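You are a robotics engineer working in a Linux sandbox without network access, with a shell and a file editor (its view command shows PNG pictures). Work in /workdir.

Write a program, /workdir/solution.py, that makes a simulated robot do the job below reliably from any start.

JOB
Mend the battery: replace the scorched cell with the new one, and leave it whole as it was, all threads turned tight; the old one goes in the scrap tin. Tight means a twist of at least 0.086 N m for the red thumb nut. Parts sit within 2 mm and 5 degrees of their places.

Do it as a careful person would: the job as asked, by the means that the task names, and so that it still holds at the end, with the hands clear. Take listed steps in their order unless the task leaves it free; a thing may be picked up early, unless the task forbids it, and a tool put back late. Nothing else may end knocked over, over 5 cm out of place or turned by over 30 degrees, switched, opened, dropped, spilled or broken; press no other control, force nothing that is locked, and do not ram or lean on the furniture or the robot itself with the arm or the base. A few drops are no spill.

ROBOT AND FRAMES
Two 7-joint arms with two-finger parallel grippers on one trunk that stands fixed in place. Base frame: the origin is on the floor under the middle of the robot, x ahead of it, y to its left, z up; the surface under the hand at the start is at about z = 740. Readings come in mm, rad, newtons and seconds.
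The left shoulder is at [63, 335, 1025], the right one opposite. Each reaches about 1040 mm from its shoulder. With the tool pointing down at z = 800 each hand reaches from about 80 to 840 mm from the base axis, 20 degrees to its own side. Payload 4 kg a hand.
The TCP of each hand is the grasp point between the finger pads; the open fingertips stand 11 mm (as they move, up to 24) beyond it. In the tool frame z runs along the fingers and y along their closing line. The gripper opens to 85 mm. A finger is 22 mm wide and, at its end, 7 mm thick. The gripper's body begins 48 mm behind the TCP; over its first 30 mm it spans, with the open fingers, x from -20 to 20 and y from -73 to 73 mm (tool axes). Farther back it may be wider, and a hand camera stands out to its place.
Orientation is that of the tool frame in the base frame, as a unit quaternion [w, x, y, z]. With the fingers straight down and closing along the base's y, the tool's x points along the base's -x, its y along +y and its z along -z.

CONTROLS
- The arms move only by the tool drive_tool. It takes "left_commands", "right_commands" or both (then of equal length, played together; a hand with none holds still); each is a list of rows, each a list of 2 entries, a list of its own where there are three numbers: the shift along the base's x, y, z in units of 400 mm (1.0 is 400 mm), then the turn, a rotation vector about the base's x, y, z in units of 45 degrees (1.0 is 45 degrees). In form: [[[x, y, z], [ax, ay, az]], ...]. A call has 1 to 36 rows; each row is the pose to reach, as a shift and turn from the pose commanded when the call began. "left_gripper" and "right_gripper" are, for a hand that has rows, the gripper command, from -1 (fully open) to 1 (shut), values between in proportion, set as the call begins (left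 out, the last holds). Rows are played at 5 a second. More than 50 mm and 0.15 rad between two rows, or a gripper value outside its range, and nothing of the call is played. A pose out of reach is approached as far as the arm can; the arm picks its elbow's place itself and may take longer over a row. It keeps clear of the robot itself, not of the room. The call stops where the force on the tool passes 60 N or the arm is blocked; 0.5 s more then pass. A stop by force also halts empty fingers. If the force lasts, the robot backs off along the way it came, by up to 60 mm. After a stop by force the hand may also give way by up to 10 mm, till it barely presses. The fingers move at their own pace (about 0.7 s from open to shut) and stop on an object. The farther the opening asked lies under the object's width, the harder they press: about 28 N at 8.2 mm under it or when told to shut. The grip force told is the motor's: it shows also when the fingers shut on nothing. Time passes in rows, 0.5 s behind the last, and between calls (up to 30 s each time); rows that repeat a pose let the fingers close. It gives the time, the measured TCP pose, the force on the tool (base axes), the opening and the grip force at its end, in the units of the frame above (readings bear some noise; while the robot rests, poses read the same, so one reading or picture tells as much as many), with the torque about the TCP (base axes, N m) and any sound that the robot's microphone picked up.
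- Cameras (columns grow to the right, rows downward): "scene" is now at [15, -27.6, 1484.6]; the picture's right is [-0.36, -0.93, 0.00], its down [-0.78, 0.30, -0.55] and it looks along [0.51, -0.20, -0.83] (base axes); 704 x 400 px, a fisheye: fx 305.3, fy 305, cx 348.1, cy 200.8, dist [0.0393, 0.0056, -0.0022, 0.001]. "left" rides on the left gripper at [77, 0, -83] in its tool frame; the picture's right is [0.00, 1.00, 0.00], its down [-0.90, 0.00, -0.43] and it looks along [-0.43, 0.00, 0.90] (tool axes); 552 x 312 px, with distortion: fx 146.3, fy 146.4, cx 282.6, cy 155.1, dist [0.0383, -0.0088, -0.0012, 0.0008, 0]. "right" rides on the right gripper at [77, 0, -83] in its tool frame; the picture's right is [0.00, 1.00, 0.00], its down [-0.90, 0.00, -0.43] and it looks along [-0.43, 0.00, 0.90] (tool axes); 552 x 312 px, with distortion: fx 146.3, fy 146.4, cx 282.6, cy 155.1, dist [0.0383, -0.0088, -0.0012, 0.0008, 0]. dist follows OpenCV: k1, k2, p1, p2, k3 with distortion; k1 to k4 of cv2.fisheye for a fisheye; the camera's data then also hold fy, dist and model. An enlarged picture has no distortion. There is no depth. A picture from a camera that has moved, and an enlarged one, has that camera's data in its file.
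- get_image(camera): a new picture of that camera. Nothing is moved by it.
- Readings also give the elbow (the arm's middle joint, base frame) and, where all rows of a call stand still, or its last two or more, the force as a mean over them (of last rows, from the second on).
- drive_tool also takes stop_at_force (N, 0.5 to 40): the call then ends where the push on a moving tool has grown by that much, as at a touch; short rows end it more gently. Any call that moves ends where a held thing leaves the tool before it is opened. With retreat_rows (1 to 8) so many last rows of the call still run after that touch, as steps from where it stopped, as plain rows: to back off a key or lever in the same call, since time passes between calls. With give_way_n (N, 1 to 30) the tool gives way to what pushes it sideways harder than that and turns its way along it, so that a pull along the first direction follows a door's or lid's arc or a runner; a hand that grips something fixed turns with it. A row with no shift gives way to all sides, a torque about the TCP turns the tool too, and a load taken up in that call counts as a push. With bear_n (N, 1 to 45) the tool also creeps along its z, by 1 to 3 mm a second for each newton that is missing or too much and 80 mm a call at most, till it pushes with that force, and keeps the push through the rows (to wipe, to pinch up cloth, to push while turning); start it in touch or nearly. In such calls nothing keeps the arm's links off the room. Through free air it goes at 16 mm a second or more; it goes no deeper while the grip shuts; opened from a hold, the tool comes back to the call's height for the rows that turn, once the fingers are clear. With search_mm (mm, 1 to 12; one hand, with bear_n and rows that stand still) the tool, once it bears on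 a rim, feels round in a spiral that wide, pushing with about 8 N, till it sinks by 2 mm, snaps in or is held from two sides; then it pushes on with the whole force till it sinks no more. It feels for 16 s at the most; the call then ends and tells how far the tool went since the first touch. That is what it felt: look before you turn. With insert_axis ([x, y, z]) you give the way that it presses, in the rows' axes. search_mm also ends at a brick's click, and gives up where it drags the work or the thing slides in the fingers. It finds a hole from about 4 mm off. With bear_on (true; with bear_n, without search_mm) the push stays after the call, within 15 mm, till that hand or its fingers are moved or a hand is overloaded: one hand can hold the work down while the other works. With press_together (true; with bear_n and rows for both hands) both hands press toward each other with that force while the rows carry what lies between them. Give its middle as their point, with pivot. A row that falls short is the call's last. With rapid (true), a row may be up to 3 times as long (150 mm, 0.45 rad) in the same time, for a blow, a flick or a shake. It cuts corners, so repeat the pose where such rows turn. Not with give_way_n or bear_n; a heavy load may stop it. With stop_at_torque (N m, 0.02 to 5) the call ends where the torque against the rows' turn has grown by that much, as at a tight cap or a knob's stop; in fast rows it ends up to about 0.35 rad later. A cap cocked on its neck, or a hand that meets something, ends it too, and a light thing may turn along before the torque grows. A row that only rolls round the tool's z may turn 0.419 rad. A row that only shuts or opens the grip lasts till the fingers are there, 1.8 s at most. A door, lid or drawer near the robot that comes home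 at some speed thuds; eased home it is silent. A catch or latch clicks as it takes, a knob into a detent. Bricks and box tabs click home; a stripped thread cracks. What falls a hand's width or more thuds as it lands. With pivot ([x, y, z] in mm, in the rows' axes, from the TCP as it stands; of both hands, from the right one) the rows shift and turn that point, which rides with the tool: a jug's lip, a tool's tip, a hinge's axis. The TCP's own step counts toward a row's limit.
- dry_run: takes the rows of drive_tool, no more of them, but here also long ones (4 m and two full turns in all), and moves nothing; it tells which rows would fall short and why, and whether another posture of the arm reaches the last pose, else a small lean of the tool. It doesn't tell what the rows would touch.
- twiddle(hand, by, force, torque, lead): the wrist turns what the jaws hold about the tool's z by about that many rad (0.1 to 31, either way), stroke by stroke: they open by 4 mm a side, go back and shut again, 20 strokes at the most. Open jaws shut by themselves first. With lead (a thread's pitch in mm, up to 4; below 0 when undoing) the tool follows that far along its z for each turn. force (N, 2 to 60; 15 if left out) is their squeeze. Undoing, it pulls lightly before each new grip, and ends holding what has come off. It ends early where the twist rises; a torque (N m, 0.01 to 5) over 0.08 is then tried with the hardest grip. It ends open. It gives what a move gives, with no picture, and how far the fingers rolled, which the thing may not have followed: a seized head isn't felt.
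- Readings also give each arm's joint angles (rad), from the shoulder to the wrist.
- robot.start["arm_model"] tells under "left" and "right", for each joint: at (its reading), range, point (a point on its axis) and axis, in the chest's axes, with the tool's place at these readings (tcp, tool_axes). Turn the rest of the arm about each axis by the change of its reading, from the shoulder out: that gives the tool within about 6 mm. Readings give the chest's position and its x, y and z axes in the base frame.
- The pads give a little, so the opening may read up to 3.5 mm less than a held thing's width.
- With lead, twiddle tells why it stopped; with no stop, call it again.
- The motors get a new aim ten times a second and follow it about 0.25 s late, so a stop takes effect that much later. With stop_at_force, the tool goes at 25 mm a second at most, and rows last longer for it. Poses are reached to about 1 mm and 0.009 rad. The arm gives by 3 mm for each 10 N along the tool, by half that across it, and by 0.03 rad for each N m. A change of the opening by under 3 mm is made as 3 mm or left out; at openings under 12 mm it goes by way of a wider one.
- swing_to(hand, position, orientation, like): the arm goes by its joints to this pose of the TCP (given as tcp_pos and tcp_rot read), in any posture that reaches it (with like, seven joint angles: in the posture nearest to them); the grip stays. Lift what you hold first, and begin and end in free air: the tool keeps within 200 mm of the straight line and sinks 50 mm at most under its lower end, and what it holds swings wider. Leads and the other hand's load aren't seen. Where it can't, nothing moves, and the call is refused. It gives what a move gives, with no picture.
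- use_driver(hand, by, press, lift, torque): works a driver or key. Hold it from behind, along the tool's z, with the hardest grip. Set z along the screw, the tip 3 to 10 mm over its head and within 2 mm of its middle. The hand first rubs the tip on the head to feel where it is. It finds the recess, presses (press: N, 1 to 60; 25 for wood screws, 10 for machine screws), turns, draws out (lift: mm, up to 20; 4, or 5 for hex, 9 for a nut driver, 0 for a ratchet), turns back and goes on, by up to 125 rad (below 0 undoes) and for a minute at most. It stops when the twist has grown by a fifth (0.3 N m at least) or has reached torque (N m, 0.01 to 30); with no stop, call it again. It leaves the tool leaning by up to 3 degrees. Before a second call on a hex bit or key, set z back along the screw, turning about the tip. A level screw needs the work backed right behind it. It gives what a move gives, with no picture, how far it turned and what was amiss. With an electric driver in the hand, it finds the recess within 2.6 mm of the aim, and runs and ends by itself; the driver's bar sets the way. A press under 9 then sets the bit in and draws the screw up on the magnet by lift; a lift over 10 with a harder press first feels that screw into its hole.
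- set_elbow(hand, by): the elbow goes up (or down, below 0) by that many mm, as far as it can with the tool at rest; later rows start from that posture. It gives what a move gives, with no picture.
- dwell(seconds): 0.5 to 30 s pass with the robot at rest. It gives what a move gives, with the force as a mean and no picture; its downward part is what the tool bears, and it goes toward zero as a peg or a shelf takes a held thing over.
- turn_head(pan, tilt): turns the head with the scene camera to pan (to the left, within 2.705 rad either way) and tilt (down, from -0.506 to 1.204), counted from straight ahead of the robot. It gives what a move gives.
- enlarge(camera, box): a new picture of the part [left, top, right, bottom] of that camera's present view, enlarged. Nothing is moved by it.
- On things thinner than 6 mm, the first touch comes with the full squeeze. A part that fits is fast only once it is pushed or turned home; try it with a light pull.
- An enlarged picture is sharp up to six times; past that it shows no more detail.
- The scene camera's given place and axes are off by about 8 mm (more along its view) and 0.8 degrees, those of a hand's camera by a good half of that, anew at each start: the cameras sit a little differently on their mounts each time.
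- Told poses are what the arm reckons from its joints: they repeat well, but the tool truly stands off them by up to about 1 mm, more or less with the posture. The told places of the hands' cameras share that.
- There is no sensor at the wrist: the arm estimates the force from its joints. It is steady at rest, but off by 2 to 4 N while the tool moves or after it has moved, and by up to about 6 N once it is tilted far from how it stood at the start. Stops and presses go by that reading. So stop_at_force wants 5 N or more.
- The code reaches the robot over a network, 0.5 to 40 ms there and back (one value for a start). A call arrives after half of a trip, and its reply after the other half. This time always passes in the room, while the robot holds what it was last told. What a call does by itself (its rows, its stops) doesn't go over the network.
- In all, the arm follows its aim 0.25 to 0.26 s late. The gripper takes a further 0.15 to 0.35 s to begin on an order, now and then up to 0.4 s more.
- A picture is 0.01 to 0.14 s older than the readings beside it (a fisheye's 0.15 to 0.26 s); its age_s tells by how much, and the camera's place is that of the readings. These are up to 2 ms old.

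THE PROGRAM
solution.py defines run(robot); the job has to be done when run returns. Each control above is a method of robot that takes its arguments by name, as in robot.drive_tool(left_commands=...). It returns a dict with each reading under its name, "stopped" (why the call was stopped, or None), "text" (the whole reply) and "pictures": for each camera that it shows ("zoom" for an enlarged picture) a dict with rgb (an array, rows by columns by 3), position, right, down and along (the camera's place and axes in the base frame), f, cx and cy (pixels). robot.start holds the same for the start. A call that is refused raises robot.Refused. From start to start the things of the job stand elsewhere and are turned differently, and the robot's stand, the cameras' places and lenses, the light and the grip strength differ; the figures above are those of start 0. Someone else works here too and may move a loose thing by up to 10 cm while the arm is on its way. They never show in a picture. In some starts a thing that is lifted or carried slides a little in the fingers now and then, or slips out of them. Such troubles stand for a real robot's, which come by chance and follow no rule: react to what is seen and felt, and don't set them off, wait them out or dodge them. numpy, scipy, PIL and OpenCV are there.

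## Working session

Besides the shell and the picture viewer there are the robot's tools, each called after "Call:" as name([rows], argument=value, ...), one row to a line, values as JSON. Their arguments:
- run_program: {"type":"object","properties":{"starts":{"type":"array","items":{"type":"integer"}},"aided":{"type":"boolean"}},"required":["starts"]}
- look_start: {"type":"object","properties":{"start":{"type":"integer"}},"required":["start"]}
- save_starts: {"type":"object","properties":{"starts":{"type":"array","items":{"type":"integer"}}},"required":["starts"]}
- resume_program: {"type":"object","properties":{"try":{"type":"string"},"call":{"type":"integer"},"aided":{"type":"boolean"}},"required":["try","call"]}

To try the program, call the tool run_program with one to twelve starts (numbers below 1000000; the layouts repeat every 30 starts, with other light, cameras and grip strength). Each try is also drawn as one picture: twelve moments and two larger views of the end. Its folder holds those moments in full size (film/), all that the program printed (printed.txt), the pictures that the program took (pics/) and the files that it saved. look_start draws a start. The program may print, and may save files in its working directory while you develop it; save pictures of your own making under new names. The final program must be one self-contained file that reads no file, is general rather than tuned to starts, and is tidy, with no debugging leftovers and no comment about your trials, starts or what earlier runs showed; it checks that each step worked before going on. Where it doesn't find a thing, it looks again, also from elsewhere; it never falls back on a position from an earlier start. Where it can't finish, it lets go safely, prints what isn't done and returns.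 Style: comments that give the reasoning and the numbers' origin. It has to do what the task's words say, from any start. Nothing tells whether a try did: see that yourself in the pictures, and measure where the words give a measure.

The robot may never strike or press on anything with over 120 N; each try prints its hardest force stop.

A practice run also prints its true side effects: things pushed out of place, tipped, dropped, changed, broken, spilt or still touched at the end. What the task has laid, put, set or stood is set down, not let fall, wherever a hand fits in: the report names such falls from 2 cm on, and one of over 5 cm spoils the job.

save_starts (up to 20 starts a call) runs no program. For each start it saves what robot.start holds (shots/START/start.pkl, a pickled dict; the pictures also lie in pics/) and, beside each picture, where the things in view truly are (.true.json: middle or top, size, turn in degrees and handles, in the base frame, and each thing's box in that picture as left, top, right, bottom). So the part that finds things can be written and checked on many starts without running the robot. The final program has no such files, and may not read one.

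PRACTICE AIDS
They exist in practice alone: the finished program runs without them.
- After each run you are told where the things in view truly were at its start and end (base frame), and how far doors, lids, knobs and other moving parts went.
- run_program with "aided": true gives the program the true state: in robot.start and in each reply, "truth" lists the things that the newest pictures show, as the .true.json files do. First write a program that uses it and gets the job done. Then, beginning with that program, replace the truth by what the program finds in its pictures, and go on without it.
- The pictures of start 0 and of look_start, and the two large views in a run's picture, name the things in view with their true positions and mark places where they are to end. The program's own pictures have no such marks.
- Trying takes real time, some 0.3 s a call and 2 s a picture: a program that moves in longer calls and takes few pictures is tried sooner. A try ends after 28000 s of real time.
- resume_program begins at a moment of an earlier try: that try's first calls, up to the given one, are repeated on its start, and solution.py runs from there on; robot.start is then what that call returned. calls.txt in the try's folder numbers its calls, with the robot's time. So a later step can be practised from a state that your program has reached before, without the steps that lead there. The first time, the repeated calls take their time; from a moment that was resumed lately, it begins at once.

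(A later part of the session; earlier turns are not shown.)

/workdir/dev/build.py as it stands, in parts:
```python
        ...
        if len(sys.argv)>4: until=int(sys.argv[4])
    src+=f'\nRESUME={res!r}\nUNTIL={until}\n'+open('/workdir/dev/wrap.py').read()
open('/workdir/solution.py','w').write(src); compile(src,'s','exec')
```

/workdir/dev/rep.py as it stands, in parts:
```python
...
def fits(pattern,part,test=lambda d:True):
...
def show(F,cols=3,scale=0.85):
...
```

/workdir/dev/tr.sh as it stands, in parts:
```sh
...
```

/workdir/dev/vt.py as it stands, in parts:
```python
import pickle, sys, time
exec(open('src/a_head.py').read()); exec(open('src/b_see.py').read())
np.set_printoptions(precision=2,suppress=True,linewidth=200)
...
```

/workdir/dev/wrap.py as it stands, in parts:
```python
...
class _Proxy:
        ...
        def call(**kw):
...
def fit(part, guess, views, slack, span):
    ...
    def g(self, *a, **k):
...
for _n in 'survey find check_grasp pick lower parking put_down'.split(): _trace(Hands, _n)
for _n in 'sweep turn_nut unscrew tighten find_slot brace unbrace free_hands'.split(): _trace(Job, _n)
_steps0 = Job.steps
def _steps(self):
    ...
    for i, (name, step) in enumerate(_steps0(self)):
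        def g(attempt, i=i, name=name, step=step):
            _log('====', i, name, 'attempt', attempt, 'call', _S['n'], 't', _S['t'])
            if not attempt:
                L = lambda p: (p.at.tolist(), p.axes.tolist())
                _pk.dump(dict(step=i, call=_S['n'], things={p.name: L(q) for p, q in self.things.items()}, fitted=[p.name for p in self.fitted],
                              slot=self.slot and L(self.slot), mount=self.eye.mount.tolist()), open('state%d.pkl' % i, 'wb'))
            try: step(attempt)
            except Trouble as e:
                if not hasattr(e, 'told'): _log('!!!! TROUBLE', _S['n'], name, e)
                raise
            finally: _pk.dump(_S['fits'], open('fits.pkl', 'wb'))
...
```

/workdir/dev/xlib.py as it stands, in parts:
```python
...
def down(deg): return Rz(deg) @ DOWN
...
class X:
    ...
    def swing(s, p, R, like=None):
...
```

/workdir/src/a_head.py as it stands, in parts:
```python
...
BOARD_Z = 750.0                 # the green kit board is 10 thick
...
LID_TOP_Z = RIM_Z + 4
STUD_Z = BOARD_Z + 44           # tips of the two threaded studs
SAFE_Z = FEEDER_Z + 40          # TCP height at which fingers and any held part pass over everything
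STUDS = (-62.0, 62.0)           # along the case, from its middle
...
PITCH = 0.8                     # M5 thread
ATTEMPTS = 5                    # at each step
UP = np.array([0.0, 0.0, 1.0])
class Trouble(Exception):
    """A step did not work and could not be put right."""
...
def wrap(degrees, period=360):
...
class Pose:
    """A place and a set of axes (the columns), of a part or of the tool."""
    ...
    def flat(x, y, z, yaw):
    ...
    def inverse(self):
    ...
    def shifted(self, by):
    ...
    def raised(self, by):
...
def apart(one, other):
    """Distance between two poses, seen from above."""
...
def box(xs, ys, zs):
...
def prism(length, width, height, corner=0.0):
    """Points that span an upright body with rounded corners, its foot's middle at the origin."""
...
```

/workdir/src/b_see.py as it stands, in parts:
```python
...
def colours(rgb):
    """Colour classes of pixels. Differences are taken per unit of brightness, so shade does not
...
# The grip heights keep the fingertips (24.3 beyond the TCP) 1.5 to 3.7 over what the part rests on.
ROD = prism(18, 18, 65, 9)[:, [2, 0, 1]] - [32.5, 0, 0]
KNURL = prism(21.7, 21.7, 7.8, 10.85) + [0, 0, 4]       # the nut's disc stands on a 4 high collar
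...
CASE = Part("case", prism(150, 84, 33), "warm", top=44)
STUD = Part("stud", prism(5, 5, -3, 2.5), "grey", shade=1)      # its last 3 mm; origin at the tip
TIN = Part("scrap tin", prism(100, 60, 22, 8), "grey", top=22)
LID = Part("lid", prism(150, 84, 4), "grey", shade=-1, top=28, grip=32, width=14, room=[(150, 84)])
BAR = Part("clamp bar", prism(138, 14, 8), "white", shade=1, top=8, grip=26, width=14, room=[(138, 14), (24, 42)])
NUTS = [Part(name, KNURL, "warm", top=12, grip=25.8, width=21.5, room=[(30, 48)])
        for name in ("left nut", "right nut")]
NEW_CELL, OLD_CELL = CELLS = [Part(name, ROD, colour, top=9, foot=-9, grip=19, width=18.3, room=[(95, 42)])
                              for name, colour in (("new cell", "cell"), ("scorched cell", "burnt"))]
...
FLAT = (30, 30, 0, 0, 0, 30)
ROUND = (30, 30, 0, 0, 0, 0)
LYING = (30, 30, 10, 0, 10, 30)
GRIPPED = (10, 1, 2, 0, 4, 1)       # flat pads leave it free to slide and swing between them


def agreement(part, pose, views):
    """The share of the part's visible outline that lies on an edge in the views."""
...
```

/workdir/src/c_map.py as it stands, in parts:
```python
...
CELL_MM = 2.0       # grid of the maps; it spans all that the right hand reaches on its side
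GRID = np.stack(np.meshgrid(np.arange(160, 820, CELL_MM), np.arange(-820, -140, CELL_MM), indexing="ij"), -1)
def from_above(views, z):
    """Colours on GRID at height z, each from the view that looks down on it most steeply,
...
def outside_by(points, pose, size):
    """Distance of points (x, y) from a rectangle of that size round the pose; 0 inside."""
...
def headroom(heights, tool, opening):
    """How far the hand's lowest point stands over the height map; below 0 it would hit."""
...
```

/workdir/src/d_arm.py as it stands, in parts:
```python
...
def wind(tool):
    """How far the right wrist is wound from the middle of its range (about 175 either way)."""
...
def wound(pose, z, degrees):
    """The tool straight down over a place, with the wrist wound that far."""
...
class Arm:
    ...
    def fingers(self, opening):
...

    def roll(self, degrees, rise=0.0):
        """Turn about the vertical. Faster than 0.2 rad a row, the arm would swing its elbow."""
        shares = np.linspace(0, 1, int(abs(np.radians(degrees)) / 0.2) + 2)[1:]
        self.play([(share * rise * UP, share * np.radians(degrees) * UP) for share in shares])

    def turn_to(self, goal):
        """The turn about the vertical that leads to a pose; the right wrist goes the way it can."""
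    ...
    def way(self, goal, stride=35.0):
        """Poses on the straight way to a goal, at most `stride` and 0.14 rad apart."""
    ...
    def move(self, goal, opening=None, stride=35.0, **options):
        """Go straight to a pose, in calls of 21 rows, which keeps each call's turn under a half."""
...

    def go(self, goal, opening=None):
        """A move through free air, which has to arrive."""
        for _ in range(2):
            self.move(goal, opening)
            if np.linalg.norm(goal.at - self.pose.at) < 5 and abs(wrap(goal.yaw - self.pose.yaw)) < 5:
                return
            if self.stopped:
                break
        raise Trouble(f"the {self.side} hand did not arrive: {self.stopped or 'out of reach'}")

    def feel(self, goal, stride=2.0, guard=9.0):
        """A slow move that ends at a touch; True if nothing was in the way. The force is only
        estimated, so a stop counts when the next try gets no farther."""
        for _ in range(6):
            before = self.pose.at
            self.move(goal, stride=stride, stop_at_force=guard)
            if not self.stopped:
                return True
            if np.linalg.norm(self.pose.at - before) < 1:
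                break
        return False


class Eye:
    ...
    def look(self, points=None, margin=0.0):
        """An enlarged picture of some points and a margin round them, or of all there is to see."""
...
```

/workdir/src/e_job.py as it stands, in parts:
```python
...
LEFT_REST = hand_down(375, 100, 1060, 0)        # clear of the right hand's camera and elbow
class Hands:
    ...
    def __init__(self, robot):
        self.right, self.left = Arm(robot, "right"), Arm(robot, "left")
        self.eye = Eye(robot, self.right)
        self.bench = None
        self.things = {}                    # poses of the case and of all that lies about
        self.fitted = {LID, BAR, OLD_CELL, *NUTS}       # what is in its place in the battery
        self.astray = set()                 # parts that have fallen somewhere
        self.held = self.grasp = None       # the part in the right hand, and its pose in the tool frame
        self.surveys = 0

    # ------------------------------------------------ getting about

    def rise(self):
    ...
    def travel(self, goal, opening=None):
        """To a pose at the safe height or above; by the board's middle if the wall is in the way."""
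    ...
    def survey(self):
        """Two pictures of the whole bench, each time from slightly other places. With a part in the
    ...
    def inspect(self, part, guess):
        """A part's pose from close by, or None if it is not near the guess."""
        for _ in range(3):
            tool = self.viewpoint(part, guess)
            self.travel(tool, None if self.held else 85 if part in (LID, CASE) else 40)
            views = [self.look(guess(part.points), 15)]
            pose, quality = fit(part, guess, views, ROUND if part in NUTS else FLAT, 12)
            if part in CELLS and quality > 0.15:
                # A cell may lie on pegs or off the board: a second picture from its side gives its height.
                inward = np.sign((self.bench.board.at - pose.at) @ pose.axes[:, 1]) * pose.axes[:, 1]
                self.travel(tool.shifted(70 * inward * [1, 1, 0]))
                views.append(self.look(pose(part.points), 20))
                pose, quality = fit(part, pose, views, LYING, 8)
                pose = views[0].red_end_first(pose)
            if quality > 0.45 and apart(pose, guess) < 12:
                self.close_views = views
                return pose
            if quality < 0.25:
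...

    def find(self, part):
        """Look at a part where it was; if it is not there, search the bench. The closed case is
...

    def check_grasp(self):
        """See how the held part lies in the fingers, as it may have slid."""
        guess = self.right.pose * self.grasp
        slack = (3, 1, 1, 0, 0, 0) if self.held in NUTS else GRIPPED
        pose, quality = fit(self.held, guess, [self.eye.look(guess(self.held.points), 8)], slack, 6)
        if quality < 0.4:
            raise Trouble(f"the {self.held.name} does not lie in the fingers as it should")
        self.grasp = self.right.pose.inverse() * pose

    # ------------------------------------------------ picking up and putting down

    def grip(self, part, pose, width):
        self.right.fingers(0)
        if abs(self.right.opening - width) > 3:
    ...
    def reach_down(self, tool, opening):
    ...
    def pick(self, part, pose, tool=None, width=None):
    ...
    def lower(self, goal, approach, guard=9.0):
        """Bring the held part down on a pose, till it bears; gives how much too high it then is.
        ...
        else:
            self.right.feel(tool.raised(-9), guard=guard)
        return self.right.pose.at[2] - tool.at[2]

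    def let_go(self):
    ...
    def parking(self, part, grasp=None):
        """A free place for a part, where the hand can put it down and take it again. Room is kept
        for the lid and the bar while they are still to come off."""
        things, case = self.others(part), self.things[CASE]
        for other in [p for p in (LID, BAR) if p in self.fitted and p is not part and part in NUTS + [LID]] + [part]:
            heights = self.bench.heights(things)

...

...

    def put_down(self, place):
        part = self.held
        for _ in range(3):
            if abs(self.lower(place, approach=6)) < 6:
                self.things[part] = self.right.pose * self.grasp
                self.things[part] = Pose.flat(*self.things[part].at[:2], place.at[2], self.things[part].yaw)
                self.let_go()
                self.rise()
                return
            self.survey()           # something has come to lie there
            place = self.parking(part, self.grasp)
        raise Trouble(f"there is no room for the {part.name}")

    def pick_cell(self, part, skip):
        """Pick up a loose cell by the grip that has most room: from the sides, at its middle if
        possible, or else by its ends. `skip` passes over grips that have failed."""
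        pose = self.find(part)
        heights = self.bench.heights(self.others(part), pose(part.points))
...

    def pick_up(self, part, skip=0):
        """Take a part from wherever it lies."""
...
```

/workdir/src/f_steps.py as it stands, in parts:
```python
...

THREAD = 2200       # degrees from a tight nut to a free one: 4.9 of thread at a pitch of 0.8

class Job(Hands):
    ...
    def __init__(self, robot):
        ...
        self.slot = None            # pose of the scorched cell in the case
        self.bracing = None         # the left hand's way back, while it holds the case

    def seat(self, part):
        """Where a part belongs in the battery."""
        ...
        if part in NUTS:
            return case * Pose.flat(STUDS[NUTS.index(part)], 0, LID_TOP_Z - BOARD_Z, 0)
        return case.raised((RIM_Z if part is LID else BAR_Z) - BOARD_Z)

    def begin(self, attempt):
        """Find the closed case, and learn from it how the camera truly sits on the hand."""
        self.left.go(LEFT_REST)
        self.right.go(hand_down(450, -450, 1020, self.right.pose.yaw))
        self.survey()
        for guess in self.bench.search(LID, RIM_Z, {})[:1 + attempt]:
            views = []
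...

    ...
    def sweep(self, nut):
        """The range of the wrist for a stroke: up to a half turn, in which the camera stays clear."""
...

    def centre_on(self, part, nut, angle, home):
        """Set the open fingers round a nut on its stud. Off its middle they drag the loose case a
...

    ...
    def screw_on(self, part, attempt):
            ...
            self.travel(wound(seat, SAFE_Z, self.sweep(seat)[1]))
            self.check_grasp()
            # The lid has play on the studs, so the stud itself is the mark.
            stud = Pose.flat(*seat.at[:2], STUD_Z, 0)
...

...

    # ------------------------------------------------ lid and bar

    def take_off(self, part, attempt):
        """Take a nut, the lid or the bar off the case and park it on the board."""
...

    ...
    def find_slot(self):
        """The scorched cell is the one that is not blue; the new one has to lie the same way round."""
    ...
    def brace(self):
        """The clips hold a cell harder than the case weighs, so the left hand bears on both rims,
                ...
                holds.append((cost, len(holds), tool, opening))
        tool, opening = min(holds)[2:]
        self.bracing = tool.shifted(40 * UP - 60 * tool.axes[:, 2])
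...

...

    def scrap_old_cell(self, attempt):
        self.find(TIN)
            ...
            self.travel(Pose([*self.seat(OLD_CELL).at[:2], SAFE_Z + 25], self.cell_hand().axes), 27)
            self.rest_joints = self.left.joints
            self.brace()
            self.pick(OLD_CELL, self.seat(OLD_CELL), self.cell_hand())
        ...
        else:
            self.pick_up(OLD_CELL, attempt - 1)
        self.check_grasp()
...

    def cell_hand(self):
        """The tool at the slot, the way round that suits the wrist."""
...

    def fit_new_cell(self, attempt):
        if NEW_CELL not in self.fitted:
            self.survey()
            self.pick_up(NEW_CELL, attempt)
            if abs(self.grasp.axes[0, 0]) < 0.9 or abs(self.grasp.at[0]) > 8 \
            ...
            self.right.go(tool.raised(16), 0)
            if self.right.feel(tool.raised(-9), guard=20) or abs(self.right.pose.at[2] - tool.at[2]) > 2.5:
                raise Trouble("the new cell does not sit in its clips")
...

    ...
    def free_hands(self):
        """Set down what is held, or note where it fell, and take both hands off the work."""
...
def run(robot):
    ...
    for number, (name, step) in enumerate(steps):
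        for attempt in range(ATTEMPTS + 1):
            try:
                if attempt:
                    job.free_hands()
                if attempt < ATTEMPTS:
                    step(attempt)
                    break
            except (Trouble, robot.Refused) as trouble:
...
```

```bash
cd /workdir && python3 - <<'P'
import re
def sub(f,a,b,n=1):
    s=open(f).read(); assert s.count(a)>=1,(f,a); assert n==0 or s.count(a)==n,(f,a,s.count(a)); open(f,'w').write(s.replace(a,b))
B,D,E,F='src/b_see.py','src/d_arm.py','src/e_job.py','src/f_steps.py'
sub(B,"ROD = prism(18, 18, 65, 9)","ROD = prism(18.4, 18.4, 65, 9.2)")
sub(B,"""GRIPPED = (10, 1, 2, 0, 4, 1)       # flat pads leave it free to slide and swing between them
""","""GRIPPED = (10, 1, 10, 0, 10, 1)     # flat pads leave it free to slide and swing between them
""")
sub(D,'''    def roll(self, degrees, rise=0.0):''','''    def roll(self, degrees, rise=0.0, **options):''')
sub(D,'''share * np.radians(degrees) * UP) for share in shares])''','''share * np.radians(degrees) * UP) for share in shares], **options)''')
sub(D,'''        """A slow move that ends at a touch; True if nothing was in the way. The force is only
        estimated, so a stop counts when the next try gets no farther."""''','''        """A slow move down that ends at a touch; True if nothing was in the way. The force is only
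        estimated, so a stop counts when the next try gets no farther."""''')
sub(D,'''            if not self.stopped:
                return True
            if np''','''            short = self.pose.at[2] - goal.at[2]
            if not self.stopped:
                if short > 2:       # the arm is soft and gave before the force was reached: unload it
                    self.move(self.pose.raised(short))
                return short <= 2
            if np''')
sub(D,'''    def go(self, goal, opening=None):''','''    def swing(self, goal, like):
        """Go by the joints, which may change the arm's posture."""
        self.call("swing_to", position=goal.at.tolist(), like=list(like),
                  orientation=np.roll(Rotation.from_matrix(goal.axes).as_quat(), 1).tolist())

    def go(self, goal, opening=None):''')
sub(E,'''        self.surveys = 0

''','''        self.close_views = []               # the pictures of the latest close look
        self.surveys = 0

''')
sub(E,'''            if quality > 0.45 and apart(pose, guess) < 12:''','''            # The tin is as grey as the table, so where it nears the board's edge its outline is lost.
            if quality > (0.3 if part is TIN else 0.45) and apart(pose, guess) < 12:''')
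s=open(E).read()
a=s.index('    def check_grasp(self):'); b=s.index('    # ------------------------------------------------ picking up')
s=s[:a]+'''    def check_grasp(self):
        """See how the held part lies in the fingers; False if that is not plain. One picture hardly
        tells the depth of a small part, so a plain slide down the fingers is tried first."""
        part, guess = self.held, self.right.pose * self.grasp
        view = self.eye.look(guess(part.points), 14)
        for slack, enough in (((3 * (part in (LID, BAR)), 1, 10, 0, 0, 0), 0.6), (GRIPPED, 0.5)):
            pose, quality = fit(part, guess, [view], slack, 8)
            if quality > enough:
                self.grasp = self.right.pose.inverse() * pose
                return True
        return False

'''+s[b:]
a=s.index('    def put_down(self, place):'); b=s.index('    def pick_cell(')
s=s[:a]+'''    def put_down(self, place):
        """Set the held part down. An early touch means that it has slid in the fingers, or else
        that something has come to lie there, and then another place is taken."""
        part = self.held
        for tries_left in (2, 1, 0):
            if self.lower(place, approach=6) > 3:
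                self.check_grasp()
            pose = self.right.pose * self.grasp
            if pose.at[2] < place.at[2] + 3.5 or not tries_left:
                break
            self.survey()
            place = self.parking(part, self.grasp)
        self.things[part] = Pose.flat(*pose.at[:2], place.at[2], pose.yaw)
        self.let_go()
        self.rise()

'''+s[b:]
open(E,'w').write(s)
sub(E,'''        for the lid and the bar while they are still to come off."""''','''        for the lid and the bar while the nuts come off."""''')
sub(E,'''        for other in [p for p in (LID, BAR) if p in self.fitted and p is not part and part in NUTS + [LID]] + [part]:''','''        for other in (LID, BAR, part) if part in NUTS and LID in self.fitted else (part,):''')

s=open(F).read()
a=s.index('    def centre_on('); b=s.index('    # ------------------------------------------------ lid and bar')
s=s[:a]+'''    def saw_on_stud(self, part, pose):
        """Shift the case to where a nut or its stud was seen."""
        self.things[CASE] = self.things[CASE].shifted((pose.at - self.seat(part).at) * [1, 1, 0])

    def centre_on(self, part, angle, home):
        """Set the open fingers round a nut on its stud. Off its middle they drag the loose case a
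        little with each stroke, so they are set a trifle toward where it stood at first (`home`)."""
        nut = self.seat(part)
        tool = wound(nut, nut.at[2] + part.grip, angle)
        if apart(tool, self.right.pose) > 4 or self.right.pose.at[2] > tool.at[2] + 4:
            self.reach_down(tool, 32)
        else:
            if self.right.opening < 28:
                self.right.fingers(32)
            if abs(self.right.turn_to(tool)) > 5:
                self.right.roll(self.right.turn_to(tool))
        nut, quality = fit(part, nut, [self.eye.look(nut(part.points), 8)], ROUND, 4)
        if quality < 0.4:
            raise Trouble(f"the {part.name} is not between the fingers")
        self.saw_on_stud(part, nut)
        self.right.move(wound(nut.shifted(np.clip(0.1 * (home.at - nut.at), -0.5, 0.5)), tool.at[2], angle))

    def turn_nut(self, part, target):
        """Turn a nut by strokes of the wrist till it is undone by `target` degrees, or, going
        down, till the twist rises. Ends with the fingers shut on it."""
        home = self.seat(part)
        low, high = self.sweep(home)
        stroke = (high - low) * np.sign(target - self.undone[part])
        while (target - self.undone[part]) * stroke > 0:
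            self.centre_on(part, low if stroke > 0 else high, home)
            self.right.fingers(12)
            if abs(self.right.opening - part.width) > 3:
                raise Trouble(f"the fingers did not close on the {part.name}")
            self.right.roll(stroke, PITCH * stroke / 360, **({} if stroke > 0 else {"stop_at_torque": 0.1}))
            if self.right.stopped:
                return
            self.undone[part] += stroke

    def unscrew(self, part):
        """Turn a nut off its stud and lift it. A nut that still holds would lift the lid along."""
        nut = self.inspect(part, self.seat(part))
        if not nut:
            raise Trouble(f"the {part.name} is not on its stud")
        self.saw_on_stud(part, nut)
        for _ in range(8):
            self.turn_nut(part, max(THREAD, self.undone[part]) + 100)
            self.grip(part, self.seat(part), part.width)
            start, around = self.right.pose, self.seat(part)(box((-45, 45), (-45, 45), (0,)))
            lid, before = fit(LID, self.seat(LID), [self.look(around)], FLAT, 4)
            self.right.move(start.raised(7), stride=1.5)
            if agreement(LID, lid, [self.look(around)]) > 0.6 * before:
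                self.fitted.discard(part)
                return self.rise()
            self.right.feel(start)
            self.let_go()
        raise Trouble(f"the {part.name} does not come off")

    def start_nut(self, part):
        """Set a nut on its stud and catch the thread with a quarter turn."""
        self.pick_up(part)
        self.find(CASE)
        self.undone[part] = THREAD
        self.travel(wound(self.seat(part), SAFE_Z, self.sweep(self.seat(part))[1]))
        self.check_grasp()
        # The lid has play on the studs, so the stud itself is the mark.
        stud = Pose.flat(*self.seat(part).at[:2], STUD_Z, 0)
        stud, quality = fit(STUD, stud, [self.look(stud(STUD.points), 8)], ROUND, 3)
        if quality < 0.4:
            raise Trouble("the stud was not seen")
        self.saw_on_stud(part, stud)
        if abs(self.lower(Pose.flat(*self.seat(part).at, (self.right.pose * self.grasp).yaw), approach=4)) > 3.5:
            raise Trouble(f"the {part.name} missed its stud")
        self.right.roll(-90, -0.5)
        self.undone[part] -= 90
        self.let_go()
        self.fitted.add(part)

    def screw_on(self, part):
        if part in self.fitted:
            self.find(CASE)
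        else:
            self.start_nut(part)
        self.turn_nut(part, min(self.undone[part], 420))        # the last turn is left to the twiddle
        self.tighten(part)

    def tighten(self, part):
        """Twiddle till the twist holds twice. 0.13 and 0.16 N m are well over the 0.086 asked for,
        and under the 0.2 at which the loose case would turn along."""
        home = self.seat(part)
        low, high = self.sweep(home)
        tight = False
        for _ in range(int(self.undone[part] / (high - low)) + 6):
            self.centre_on(part, high, home)
            self.right.call("twiddle", by=0.3 if tight else float(np.radians(high - low - 5)),
                            lead=PITCH, torque=0.16 if tight else 0.13)
            if "rose to the torque" not in self.right.stopped:
                tight = False
                self.undone[part] -= high - low
            elif tight:
                return self.rise()
            else:
                tight, self.undone[part] = True, 0
        raise Trouble(f"the {part.name} does not get tight")

'''+s[b:]
open(F,'w').write(s)
sub(F,'''            return case * Pose.flat(STUDS[NUTS.index(part)], 0, LID_TOP_Z - BOARD_Z, 0)''','''            height = LID_TOP_Z - BOARD_Z + PITCH * np.clip(self.undone[part], 0, THREAD) / 360
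            return case * Pose.flat(STUDS[NUTS.index(part)], 0, height, 0)''')
sub(F,'''        self.bracing = None         # the left hand's way back, while it holds the case
''','''        self.undone = dict.fromkeys(NUTS, 0)        # how far each nut is turned from tight
        self.bracing = None         # the left hand's way back, while it holds the case
        self.rest_joints = self.left.joints
        self.attempt = 0            # at the present step; later attempts try other ways
''')
sub(F,'def begin(self, attempt):','def begin(self):')
sub(F,'[:1 + attempt]','[:1 + self.attempt]')
sub(F,'        self.left.go(LEFT_REST)\n','        self.left.go(LEFT_REST)\n        self.rest_joints = self.left.joints\n')
sub(F,'            self.rest_joints = self.left.joints\n            self.brace()','            self.brace()')
for n in ('take_off','put_on'): sub(F,f'def {n}(self, part, attempt):',f'def {n}(self, part):')
for n in ('scrap_old_cell','fit_new_cell','finish'): sub(F,f'def {n}(self, attempt):',f'def {n}(self):')
sub(F,'self.pick_up(OLD_CELL, attempt - 1)','self.pick_up(OLD_CELL, self.attempt - 1)')
sub(F,'self.pick_up(NEW_CELL, attempt)','self.pick_up(NEW_CELL, self.attempt)')
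sub(F,'''        for attempt in range(ATTEMPTS + 1):
            try:
                if attempt:
                    job.free_hands()
                if attempt < ATTEMPTS:
                    step(attempt)
                    break''','''        for job.attempt in range(ATTEMPTS + 1):
            try:
                if job.attempt:
                    job.free_hands()
                if job.attempt < ATTEMPTS:
                    step()
                    break''')
s=open(F).read()
a=s.index('        tool, opening = min(holds)[2:]'); b=s.index('    def cell_hand(')
s=s[:a]+'''        for _, _, tool, opening in sorted(holds):
            try:
                self.left.swing(tool.shifted(40 * UP - 60 * tool.axes[:, 2]), like=LEANING)
                break
            except self.left.robot.Refused:
                continue
        else:
            raise Trouble("the left hand cannot get to the case")
        self.bracing = self.left.pose
        self.left.go(tool.raised(12), opening)
        if self.left.feel(tool.raised(-12)) or abs(self.left.pose.at[2] - tool.at[2]) > 5:
            raise Trouble("the left hand did not find the case's rim")
        self.left.move(self.left.pose.raised(-8))       # the arm gives, and so bears on with about 9 N

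    def unbrace(self):
        if self.bracing:
            self.left.move(self.left.pose.raised(24))
            self.left.move(self.bracing.raised(30))
            self.left.swing(LEFT_REST, like=self.rest_joints)
            self.bracing = None

    def lies_in_tin(self):
        """Whether the scorched cell's red cap shows inside the tin."""
        tin = self.find(TIN)
        rgb, seen = from_above(self.close_views, BOARD_Z + 15)
        inside = seen & (outside_by(GRID, tin, TIN.size - 8) == 0)
        return np.sum(colours(rgb)["red"] & inside) * CELL_MM ** 2 > 40      # the cap shows 10 by 18

    def scrap_old_cell(self):
        if OLD_CELL in self.fitted:
            self.find(TIN)
            self.find_slot()
            self.travel(Pose([*self.seat(OLD_CELL).at[:2], SAFE_Z + 25], self.cell_hand().axes), 27)
            self.brace()
            self.pick(OLD_CELL, self.seat(OLD_CELL), self.cell_hand())
            self.unbrace()
        elif self.lies_in_tin():
            return
        else:
            self.pick_up(OLD_CELL, self.attempt - 1)
        tin, heights = self.find(TIN), self.bench.heights({})
        place = max((tin * Pose.flat(0, 0, 4 - OLD_CELL.foot, turn) for turn in (0, 180)),      # its floor is 4 up
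                    key=lambda pose: 10 * min(headroom(heights, pose * self.grasp.inverse(), 27), 0)
                    - abs(wind(pose * self.grasp.inverse())) / 100)
        if self.lower(place, approach=8) > 15:      # on the rim it would be 18; less is a slide in the fingers
            raise Trouble("the scorched cell did not get to the tin's floor")
        self.let_go()
        self.things[OLD_CELL] = place
        if not self.lies_in_tin():
            raise Trouble("the scorched cell is not in the tin")

'''+s[b:]
open(F,'w').write(s)
sub(F,'''THREAD = 2200 ''','''LEANING = (0.76, 0.82, -0.19, 1.68, 1.04, -0.38, -0.57)     # the left arm's posture at the case, elbow up
THREAD = 2200 ''')
sub(F,'''            self.check_grasp()
            if abs(self.lower(self.seat(NEW_CELL), approach=22, guard=22)) > 5:''','''            self.check_grasp()
            if abs(self.lower(self.seat(NEW_CELL), approach=22, guard=22)) > 5:''')
sub(F,'tool.raised(-9), guard=20','tool.raised(-14), guard=18')
sub(E,'self.right.feel(tool.raised(-9), guard=guard)','self.right.feel(tool.raised(-3 - 0.7 * guard), guard=guard)     # the arm gives 0.5 per N')
W='dev/wrap.py'
sub(W,'def g(attempt, i=i, name=name, step=step):','def g(i=i, name=name, step=step):\n            attempt = self.attempt')
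sub(W,'try: step(attempt)','try: step()')
sub(W,"'sweep turn_nut unscrew tighten find_slot brace unbrace free_hands'","'sweep turn_nut unscrew start_nut tighten find_slot brace unbrace lies_in_tin free_hands'")
P
python3 dev/build.py resume 019_start7 6
```

```text
call 352
```

Call:
resume_program(try="019_start7", call=352, aided=true)

```text
start 7: the program ran to its end; ended at 828 s after 143 calls; force stops 0; side effects: none; picture: runs/020_start7/film.png
truly, at the start (base frame, mm): battery case middle [370.0, -423.0, 772.0], turned -76.0 degrees; battery case lid middle [370.0, -423.0, 797.0], turned -76.0 degrees; cell middle [491.0, -317.0, 759.0], turned -84.0 degrees; red thumb nut middle [355.0, -363.0, 793.0], turned -76.0 degrees; red thumb nut middle [385.0, -483.0, 793.0], turned -76.0 degrees; scrap tin top [492.0, -441.0, 754.0], turned -90.0 degrees; scrap tin middle [492.0, -441.0, 761.0], turned -90.0 degrees; green kit board middle [406.0, -416.0, 748.0], turned -84.0 degrees; label middle [475.0, -140.0, 816.0], turned -90.0 degrees; mailer right outer wall middle [375.0, -20.0, 741.0], turned to -0.0 degrees (shut 90.0, open 0.0); mailer right wall top middle [375.0, -55.0, 741.0], turned to 0.0 degrees (shut 90.0, open 0.0); mailer right inner wall middle [375.0, -89.0, 741.0], turned to 0.0 degrees (shut 90.0, open 0.0); mailer right back ear middle [462.0, -10.0, 741.0], turned to 0.0 degrees (shut 90.0, open 0.0); mailer right front ear middle [288.0, -10.0, 741.0], turned to -0.0 degrees (shut 90.0, open 0.0); mailer middle [375.0, 100.0, 741.0], turned -90.0 degrees; microcontroller middle [375.0, -162.0, 748.0], turned -4.0 degrees
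truly, at the end (base frame, mm): battery case middle [372.0, -419.0, 772.0], turned -77.0 degrees; white clamp bar middle [372.0, -419.0, 779.0], turned -77.0 degrees; battery case lid middle [372.0, -420.0, 797.0], turned -78.0 degrees; cell middle [372.0, -419.0, 765.0], turned -77.0 degrees; red thumb nut middle [350.0, -323.0, 756.0], turned 12.0 degrees; red thumb nut middle [402.0, -536.0, 756.0], turned -1.0 degrees; scorched cell middle [493.0, -441.0, 763.0], turned -180.0 degrees; scrap tin top [492.0, -441.0, 754.0], turned -90.0 degrees; green kit board middle [406.0, -416.0, 748.0], turned -84.0 degrees; scrap tin middle [492.0, -441.0, 761.0], turned -90.0 degrees; microcontroller middle [375.0, -162.0, 748.0], turned -4.0 degrees; label middle [475.0, -140.0, 816.0], turned -90.0 degrees; mailer right inner wall middle [375.0, -89.0, 741.0], turned to 0.0 degrees (shut 90.0, open 0.0); label feeder middle [536.0, -140.0, 777.0], turned -90.0 degrees; mailer middle [375.0, 100.0, 741.0], turned -90.0 degrees; mailer right wall top middle [375.0, -55.0, 741.0], turned to 0.0 degrees (shut 90.0, open 0.0)
truly, parts that move: mailer right outer wall turns from 90 (shut) to 0 (open) degrees: -0 at the start, -0 to -0 on the way, -0 at the end; mailer right wall top turns from 90 (shut) to 0 (open) degrees: 0 at the start, 0 to 0 on the way, 0 at the end; mailer right inner wall turns from 90 (shut) to 0 (open) degrees: 0 at the start, 0 to 0 on the way, 0 at the end; mailer right back ear turns from 90 (shut) to 0 (open) degrees: 0 at the start, 0 to 0 on the way, 0 at the end; mailer right front ear turns from 90 (shut) to 0 (open) degrees: -0 at the start, -0 to -0 on the way, -0 at the end; mailer front wall turns from 90 (shut) to 0 (open) degrees: 0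 at the start, 0 to 0 on the way, 0 at the end; mailer back wall turns from 90 (shut) to 0 (open) degrees: -0 at the start, -0 to -0 on the way, -0 at the end; mailer left outer wall turns from 90 (shut) to 0 (open) degrees: -0 at the start, -0 to -0 on the way, -0 at the end
screw on the left nut: the left nut is not between the fingers
screw on the left nut: something is in the fingers' way
screw on the left nut: the left nut is not between the fingers
screw on the left nut: the left nut is not between the fingers
screw on the left nut: the left nut is not between the fingers
Not done: screw on the left nut; screw on the right nut; take the hands clear
```

```bash
cd /workdir && W=150 T='nut|lid|bar|case' dev/tr.sh 020_start7 '==== 7' 0 125
```

```text
==== 7 put on the clamp bar attempt 0 call 391 t 666.1
 > find clamp bar
 392 667s r 381.4 -414.8 855.9 y-167.0 t0.3 w0.0 F [ 1.3 -0.4 -1. ] j7 18 ey -405
 393 670s r 296.7 -486.0 856.2 y104.0 t0.5 w39.9 F [ 2.3 0. -0.8] j7 -36 ey -386
 fit clamp bar [394] 295.9 -486.4 750.0 y-76.0 t0.0 d [ 0.2 -0.4 0. ] q1.00
 < find 295.9 -486.4 750.0 y-76.0 t0.0
 > pick clamp bar 295.9 -486.4 750.0 y-76.0 t0.0
 395 672s r 296.1 -486.7 856.2 y104.1 t0.3 w26.7 F [ 2.4 0.2 -0.3] j7 -37 ey -385
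 396 675s r 295.6 -486.5 785.5 y104.0 t0.3 w26.7 F [ 1.6 -1.3 1.3] j7 -33 ey -430 g9.0
 397 677s r 296.2 -485.6 775.6 y104.1 t0.4 w26.7 F [ 0.4 -1.9 0.7] j7 -32 ey -442 g9.0
     T case 370 -417 772 y-77 t0; bar 296 -486 754 y-76 t0; lid 318 -290 764 y14 t0; nut 449 -366 756 y35 t0; nut 402 -536 756 y-1 t0
 398 679s r 296.2 -485.7 775.5 y104.1 t0.4 w14.1 F [ 0.2 -1.7 0.3] j7 -32 ey -442
     T case 370 -417 772 y-77 t0; bar 296 -486 778 y-76 t0; lid 318 -290 764 y14 t0; nut 449 -366 756 y35 t0; nut 402 -536 756 y-1 t0
 399 682s r 296.2 -486.3 799.8 y104.1 t0.4 w14.1 F [ 1.2 0.3 -1. ] j7 -33 ey -423
     T case 370 -417 772 y-77 t0; bar 296 -486 835 y-76 t0; lid 318 -290 764 y14 t0; nut 449 -366 756 y35 t0; nut 402 -536 756 y-1 t0
 400 683s r 296.2 -485.7 856.5 y104.1 t0.2 w14.1 F [ 0.8 0.8 -1.3] j7 -37 ey -384
 > find case
     T case 370 -417 772 y-77 t0; bar 368 -418 834 y-76 t1; lid 318 -290 764 y14 t0; nut 449 -366 756 y35 t0; nut 402 -536 756 y-1 t0
 401 684s r 368.5 -417.1 855.7 y104.0 t0.3 w14.1 F [ 1.6 -1.5 1. ] j7 -54 ey -359
 fit case [402] 370.5 -417.5 750.0 y-77.0 t0.0 d [0.3 1.8 0. ] q1.00
 < find 370.5 -417.5 750.0 y-77.0 t0.0
     T case 370 -417 772 y-77 t0; bar 370 -419 834 y-77 t1; lid 318 -290 764 y14 t0; nut 449 -366 756 y35 t0; nut 402 -536 756 y-1 t0
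 403 685s r 370.2 -418.3 855.8 y103.0 t0.2 w14.1 F [0.7 0.5 1.2] j7 -56 ey -358
 > check_grasp
 fit clamp bar [404] 370.0 -419.4 831.0 y-77.1 t0.6 d [ 0.2 -0.3 0.7] q0.96
 < check_grasp True
 grasp [ 1. 0.3 24.8] [-0.1 0.4 0.1]
 > lower 370.5 -417.5 775.0 y-77.0 t0.0
     T case 370 -417 772 y-77 t0; bar 371 -417 835 y-77 t1; lid 318 -290 764 y14 t0; nut 449 -366 756 y35 t0; nut 402 -536 756 y-1 t0
 405 686s r 371.3 -416.5 856.4 y103.0 t0.3 w14.1 F [ 2. -0.9 1. ] j7 -56 ey -359
     T case 370 -417 772 y-77 t0; bar 369 -417 806 y-76 t0; lid 318 -290 764 y14 t0; nut 449 -366 756 y35 t0; nut 402 -536 756 y-1 t0
 406 688s r 369.9 -416.9 827.5 y103.5 t0.6 w14.1 F [ 2. -0.5 0.8] j7 -54 ey -367 g9.0
     T case 370 -417 772 y-77 t0; bar 370 -416 804 y-77 t0; lid 318 -290 764 y14 t0; nut 449 -366 756 y35 t0; nut 402 -536 756 y-1 t0
 407 689s r 370.5 -416.3 825.5 y103.1 t0.6 w14.1 F [ 1. -0.8 0.5] j7 -54 ey -367 g9.0
     T case 370 -417 772 y-77 t0; bar 370 -417 800 y-77 t1; lid 318 -290 764 y14 t0; nut 449 -366 756 y35 t0; nut 402 -536 756 y-1 t0
 408 690s r 370.7 -416.4 821.6 y103.1 t0.4 w14.1 F [ 0.6 -1.5 -0.7] j7 -54 ey -367 g9.0
     T case 370 -417 772 y-77 t0; bar 370 -417 779 y-77 t0; lid 318 -290 764 y14 t0; nut 449 -366 756 y35 t0; nut 402 -536 756 y-1 t0
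 409 693s r 370.6 -416.8 800.5 y102.9 t0.5 w14.1 F [-0.1 0.2 -0.2] j7 -53 ey -375 g9.0 STOP force
 410 695s r 370.8 -416.8 800.5 y102.9 t0.5 w14.1 F [ 1.6 0. -0.5] j7 -53 ey -375 g9.0 STOP force
 < lower 0.7375213459565657
 off [ 0.3 -0.2 0.7]
 411 696s r 370.8 -416.8 800.5 y102.9 t0.5 w22.8 F [ 1.9 0.4 -0.6] j7 -53 ey -375
 412 697s r 370.6 -416.6 856.0 y102.9 t0.5 w22.8 F [ 0. -1.6 -2.2] j7 -55 ey -358
==== 8 put on the lid attempt 0 call 412 t 697.2
 > find lid
 413 700s r 318.7 -290.6 855.9 y-165.8 t0.2 w84.9 F [1.6 0.5 0.6] j7 -3 ey -345
 fit lid [414] 318.3 -289.6 750.0 y13.7 t0.0 d [0. 0.6 0. ] q0.86
 < find 318.3 -289.6 750.0 y13.7 t0.0
 > pick lid 318.3 -289.6 750.0 y13.7 t0.0
 415 702s r 317.7 -289.9 856.2 y-166.4 t0.4 w27.6 F [1.4 0.2 0.5] j7 -4 ey -344
 416 705s r 318.5 -289.3 792.0 y-166.6 t0.2 w27.6 F [ 1.9 -0.4 2.4] j7 -10 ey -331 g9.0
 417 707s r 318.4 -289.5 781.4 y-166.0 t0.3 w27.6 F [ 1. -0.6 -0.5] j7 -10 ey -324 g9.0
     T case 370 -417 772 y-77 t0; bar 370 -417 779 y-77 t0; lid 318 -289 764 y14 t0; nut 449 -366 756 y35 t0; nut 402 -536 756 y-1 t0
 418 709s r 318.4 -289.5 781.6 y-166.0 t0.3 w14.1 F [ 1.5 1.2 -1.1] j7 -11 ey -324
     T case 370 -417 772 y-77 t0; bar 370 -417 779 y-77 t0; lid 318 -289 788 y14 t0; nut 449 -366 756 y35 t0; nut 402 -536 756 y-1 t0
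 419 711s r 318.8 -289.5 806.2 y-166.0 t0.3 w14.1 F [ 2.2 -0.4 -1.2] j7 -8 ey -335
     T case 370 -417 772 y-77 t0; bar 370 -417 779 y-77 t0; lid 318 -290 838 y14 t0; nut 449 -366 756 y35 t0; nut 402 -536 756 y-1 t0
 420 713s r 318.7 -289.6 855.8 y-166.0 t0.2 w14.1 F [ 2.1 0.2 -1.2] j7 -3 ey -344
 > find case
     T case 370 -417 772 y-77 t0; bar 370 -417 779 y-77 t0; lid 262 -442 838 y-77 t0; nut 449 -366 756 y35 t0; nut 402 -536 756 y-1 t0
 421 716s r 262.7 -442.4 855.4 y103.1 t0.4 w14.1 F [ 1.5 0.8 -0.8] j7 -43 ey -361
 fit case [422] 371.1 -417.5 750.0 y-76.8 t0.0 d [0.1 0.6 0. ] q1.00
 < find 371.1 -417.5 750.0 y-76.8 t0.0
     T case 370 -417 772 y-77 t0; bar 370 -417 779 y-77 t0; lid 371 -417 838 y-77 t0; nut 449 -366 756 y35 t0; nut 402 -536 756 y-1 t0
 423 717s r 371.5 -417.2 856.1 y103.1 t0.3 w14.1 F [0.5 0.1 0. ] j7 -57 ey -363
 > check_grasp
 fit lid [424] 370.9 -417.1 823.8 y-77.2 t0.5 d [ 0.2 -0.6 -0.7] q0.99
 < check_grasp True
 grasp [-0.1 0.6 32.3] [ 0.1 -0.2 0.3]
 > lower 371.1 -417.5 783.0 y-76.8 t0.0
     T case 370 -417 772 y-77 t0; bar 370 -417 779 y-77 t0; lid 371 -418 838 y-76 t0; nut 449 -366 756 y35 t0; nut 402 -536 756 y-1 t0
 425 718s r 372.0 -417.5 856.1 y103.6 t0.6 w14.1 F [ 0.9 -1.9 -1.2] j7 -58 ey -360
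     T case 370 -417 772 y-77 t0; bar 370 -417 779 y-77 t0; lid 371 -417 818 y-77 t0; nut 449 -366 756 y35 t0; nut 402 -536 756 y-1 t0
 426 720s r 371.9 -416.7 835.9 y103.1 t0.4 w14.1 F [ 1.5 -0.3 1.2] j7 -57 ey -366 g9.0
     T case 370 -417 772 y-77 t0; bar 370 -417 779 y-77 t0; lid 371 -417 814 y-76 t0; nut 449 -366 756 y35 t0; nut 402 -536 756 y-1 t0
 427 721s r 371.6 -417.2 832.0 y103.6 t0.4 w14.1 F [ 2.2 -0.1 -0.2] j7 -57 ey -367 g9.0
     T case 370 -417 772 y-77 t0; bar 370 -417 779 y-77 t0; lid 371 -418 811 y-76 t0; nut 449 -366 756 y35 t0; nut 402 -536 756 y-1 t0
 428 722s r 371.6 -417.8 829.2 y103.6 t0.5 w14.1 F [1.5 0.1 0.1] j7 -56 ey -369 g9.0
     T case 370 -417 772 y-77 t0; bar 371 -417 779 y-77 t0; lid 371 -418 797 y-76 t0; nut 449 -366 756 y35 t0; nut 402 -536 756 y-1 t0
 429 725s r 371.9 -417.7 815.3 y103.5 t0.1 w14.1 F [ 0.5 -1.5 -0.3] j7 -56 ey -372 g9.0 STOP force
 430 726s r 371.9 -417.7 815.4 y103.5 t0.1 w14.1 F [ 0.3 -0.4 0.5] j7 -56 ey -372 g9.0 STOP force
 < lower 0.11622100841816518
 off [ 0.2 -0.3 0.1]
     T case 370 -417 772 y-77 t0; bar 371 -417 779 y-77 t0; lid 371 -417 797 y-76 t0; nut 449 -366 756 y35 t0; nut 402 -536 756 y-1 t0
 431 728s r 371.9 -417.5 815.3 y103.5 t0.5 w22.8 F [ 0.7 -0.3 0.1] j7 -56 ey -370
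 432 729s r 371.8 -417.4 855.9 y103.5 t0.5 w22.8 F [ 2.3 1.5 -2.6] j7 -57 ey -359
==== 9 screw on the left nut attempt 0 call 432 t 728.6
 > start_nut left nut
 > find left nut
 433 730s r 449.9 -365.6 855.3 y103.4 t0.1 w39.9 F [-0.1 -0.1 0.6] j7 -67 ey -337
 fit left nut [434] 449.4 -366.7 750.0 y-76.7 t0.0 d [ 0.4 -0.8 0. ] q0.50
 < find 449.4 -366.7 750.0 y-76.7 t0.0
 > pick left nut 449.4 -366.7 750.0 y-76.7 t0.0
 435 732s r 449.7 -367.3 856.7 y103.1 t0.1 w34.8 F [0.1 1.4 0. ] j7 -67 ey -338
 436 735s r 449.3 -366.5 785.7 y103.4 t0.1 w34.8 F [1.1 0.2 0.4] j7 -65 ey -342 g9.0
 437 737s r 449.2 -366.8 776.2 y103.4 t0.5 w34.8 F [2.1 0.6 0.8] j7 -65 ey -346 g9.0
     T case 370 -417 772 y-77 t0; bar 371 -417 779 y-77 t0; lid 371 -417 797 y-76 t0; nut 449 -367 758 y31 t1; nut 402 -536 756 y-1 t0
 438 738s r 449.2 -366.9 776.2 y103.4 t0.4 w21.6 F [2. 0.5 0.9] j7 -65 ey -346
     T case 370 -417 772 y-77 t0; bar 371 -417 779 y-77 t0; lid 371 -417 797 y-76 t0; nut 448 -366 781 y31 t1; nut 402 -536 756 y-1 t0
 439 741s r 449.1 -366.4 799.6 y103.5 t0.4 w21.6 F [ 1. -0.6 -2.6] j7 -65 ey -343
     T case 370 -417 772 y-77 t0; bar 371 -417 779 y-77 t0; lid 371 -417 797 y-76 t0; nut 449 -367 838 y31 t1; nut 402 -536 756 y-1 t0
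 440 742s r 449.3 -367.3 856.5 y103.4 t0.5 w21.6 F [ 0.8 0.1 -1.3] j7 -66 ey -338
 > find case
     T case 370 -417 772 y-77 t0; bar 371 -417 779 y-77 t0; lid 371 -417 797 y-76 t0; nut 370 -417 837 y31 t1; nut 402 -536 756 y-1 t0
 441 743s r 370.8 -416.5 855.7 y103.1 t0.2 w21.6 F [ 0.7 -0.8 -0.5] j7 -56 ey -358
 fit lid [442] 371.3 -417.5 783.0 y-76.6 t0.0 d [0.1 0.2 0. ] q0.83
 < find 371.3 -417.5 750.0 y-76.6 t0.0
 > sweep 356.9 -357.2 791.9 y-76.6 t0.0
 < sweep (-110, 70)
     T case 370 -417 772 y-77 t0; bar 371 -417 779 y-77 t0; lid 371 -417 797 y-76 t0; nut 357 -357 838 y147 t1; nut 402 -536 756 y-1 t0
 443 747s r 357.4 -357.4 856.3 y-140.2 t0.1 w21.6 F [ 2.3 -1.3 -1. ] j7 30 ey -394
 > check_grasp
 fit left nut [444] 357.1 -357.1 831.7 y39.7 t0.3 d [0. 0.4 1.6] q0.98
 < check_grasp True
 grasp [ 0. -0.4 24.6] [0.1 0.3 0.1]
 fit stud [445] 358.0 -355.2 794.0 y-0.0 t0.0 d [1.1 2. 0. ] q0.90
 > lower 358.0 -355.2 791.9 y39.7 t0.0
     T case 370 -417 772 y-77 t0; bar 371 -417 779 y-77 t0; lid 371 -417 797 y-76 t0; nut 358 -355 837 y147 t1; nut 402 -536 756 y-1 t0
 446 748s r 358.4 -355.1 855.5 y-140.2 t0.1 w21.6 F [ 1.2 -1. -0.8] j7 30 ey -393
     T case 370 -417 772 y-77 t0; bar 371 -417 779 y-77 t0; lid 371 -417 797 y-76 t0; nut 357 -355 808 y147 t1; nut 402 -536 756 y-1 t0
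 447 750s r 358.0 -355.5 826.7 y-140.2 t0.1 w21.6 F [ 0.8 -1. 1.3] j7 26 ey -397 g9.0
     T case 370 -417 772 y-77 t0; bar 371 -417 779 y-77 t0; lid 371 -417 797 y-76 t0; nut 358 -356 805 y147 t1; nut 402 -536 756 y-1 t0
 448 751s r 358.0 -355.7 823.7 y-140.1 t0.8 w21.6 F [0.9 0.7 0.5] j7 24 ey -393 g9.0
     T case 370 -417 772 y-77 t0; bar 371 -417 779 y-77 t0; lid 371 -417 797 y-76 t0; nut 358 -356 802 y147 t1; nut 402 -536 756 y-1 t0
 449 752s r 358.4 -355.6 819.9 y-140.2 t0.7 w21.6 F [-0.3 0.6 0.7] j7 25 ey -396 g9.0
     T case 370 -417 772 y-77 t0; bar 371 -417 779 y-77 t0; lid 371 -417 797 y-76 t0; nut 358 -355 800 y147 t1; nut 402 -536 756 y-1 t0
```

```bash
cd /workdir && W=150 T='nut|case' dev/tr.sh 020_start7 ' 449 ' 0 42; cat > dev/t5.py <<'P'
exec(open('/workdir/dev/rep.py').read())
F=list(fits('020_start7','stud'))+list(fits('020_start7','left nut'))[:5]
show(F,3,0.85)
P
python3 dev/t5.py
```

```text
     T case 368 -418 772 y-76 t0; nut 449 -366 756 y35 t0; nut 402 -536 756 y-1 t0
 > survey
 354 609s r 470.3 -350.0 1020.2 y90.0 t0.4 w85.2 F [ 0.6 0.3 -0.5] j7 -81 ey -308
 356 611s r 469.9 -490.9 1020.3 y90.0 t0.3 w85.2 F [0.4 1.9 0.3] j7 -60 ey -346
 fit board [355, 357] 406.9 -415.3 750.0 y5.8 t0.0 d [ 0. -0.5 0. ] q0.76
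==== 6 fit the new cell attempt 0 call 357 t 610.9
 > survey
 358 613s r 366.4 -313.9 1019.3 y90.0 t0.1 w85.2 F [ 1.2 -1.9 0.7] j7 -92 ey -331
 360 615s r 366.8 -455.8 1019.8 y90.0 t0.3 w85.2 F [ 1.5 -0.1 0.7] j7 -64 ey -335
 fit board [359, 361] 406.3 -415.5 750.0 y5.5 t0.0 d [-0.1 -0.3 0. ] q0.78
 > find new cell
 362 618s r 493.0 -316.0 855.7 y19.9 t0.6 w39.9 F [0.5 0. 0.9] j7 -142 ey -247
 fit new cell [363] 489.8 -316.6 759.0 y-174.4 t0.0 d [2.2 0.4 0. ] q0.84
 364 620s r 497.8 -385.8 856.6 y20.0 t0.1 w39.9 F [ 3.7 1.8 -1.4] j7 -132 ey -282
 fit new cell [363, 365] 491.7 -316.5 759.4 y-174.4 t0.1 d [-1.9 0.1 0.4] q0.80
 < find 491.7 -316.5 759.4 y5.6 t0.1
 > pick new cell 491.7 -316.5 759.4 y5.6 t0.1 491.8 -316.5 778.4 y-174.4 t0.1 18.3
 366 625s r 492.8 -315.3 856.3 y-174.4 t0.4 w26.7 F [ 2.7 -2.2 0. ] j7 -5 ey -363
 367 628s r 491.1 -317.3 787.9 y-174.5 t0.3 w26.7 F [ 0.5 -0.6 1.2] j7 -6 ey -363 g9.0
 368 630s r 491.8 -316.8 778.0 y-174.4 t0.2 w26.7 F [-0.9 -1.8 -0.5] j7 -7 ey -360 g9.0
 369 631s r 491.9 -316.6 778.0 y-174.4 t0.2 w18.0 F [-0.6 -1.7 -0.7] j7 -7 ey -359
 370 634s r 492.0 -316.3 802.5 y-174.4 t0.2 w18.0 F [ 1.8 -1.2 -2.4] j7 -8 ey -365
 371 635s r 491.9 -316.6 856.4 y-174.4 t0.2 w18.0 F [ 2.8 0. -1.4] j7 -6 ey -366
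 372 637s r 368.5 -415.7 856.2 y-166.6 t0.4 w18.0 F [ 1.8 0.2 -1.4] j7 19 ey -404
 > find case
 373 638s r 368.2 -416.9 855.8 y-166.1 t0.3 w18.0 F [ 1.7 -0.1 -0.9] j7 20 ey -407
 fit case [374] 368.7 -417.6 750.0 y-76.6 t0.0 d [1.6 0. 0. ] q0.99
 < find 368.7 -417.6 750.0 y-76.6 t0.0
 > check_grasp
 fit new cell [375] 367.9 -416.5 836.3 y13.9 t0.5 d [ 0. 0.3 -0.9] q0.57
 fit new cell [375] 365.3 -417.3 834.3 y14.1 t1.1 d [-2.7 0.2 -2.9] q0.80
 < check_grasp True
 grasp [-2.9 -0.2 21.5] [ 0.1 1. -0.2]
 > lower 368.7 -417.6 765.0 y13.4 t0.0
 376 639s r 371.8 -416.6 855.8 y-167.0 t1.1 w18.0 F [ 1.6 -0.9 -0.6] j7 17 ey -404
 377 641s r 371.8 -416.7 813.9 y-166.9 t1.3 w18.0 F [ 1.5 -1.2 -0.1] j7 14 ey -416 g9.0
 378 642s r 372.3 -417.5 811.7 y-166.6 t0.8 w18.0 F [ 1.5 0.2 -0.1] j7 15 ey -417 g9.0
 379 644s r 371.4 -416.9 808.5 y-166.4 t0.8 w18.0 F [ 1.9 -0.6 0.8] j7 14 ey -417 g9.0
     T case 371 -417 772 y-77 t0; nut 449 -366 756 y35 t0; nut 402 -536 756 y-1 t0
 380 648s r 371.9 -417.3 783.9 y-167.0 t0.9 w18.0 F [-0.6 0.1 2.1] j7 12 ey -420 g22 STOP force['heard: snap']
     T case 370 -417 772 y-77 t0; nut 449 -366 756 y35 t0; nut 402 -536 756 y-1 t0
 381 650s r 371.6 -417.4 783.9 y-167.0 t1.0 w18.0 F [-0.8 -0.6 1. ] j7 12 ey -421 g22 STOP force
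 < lower -2.513106637510873
```

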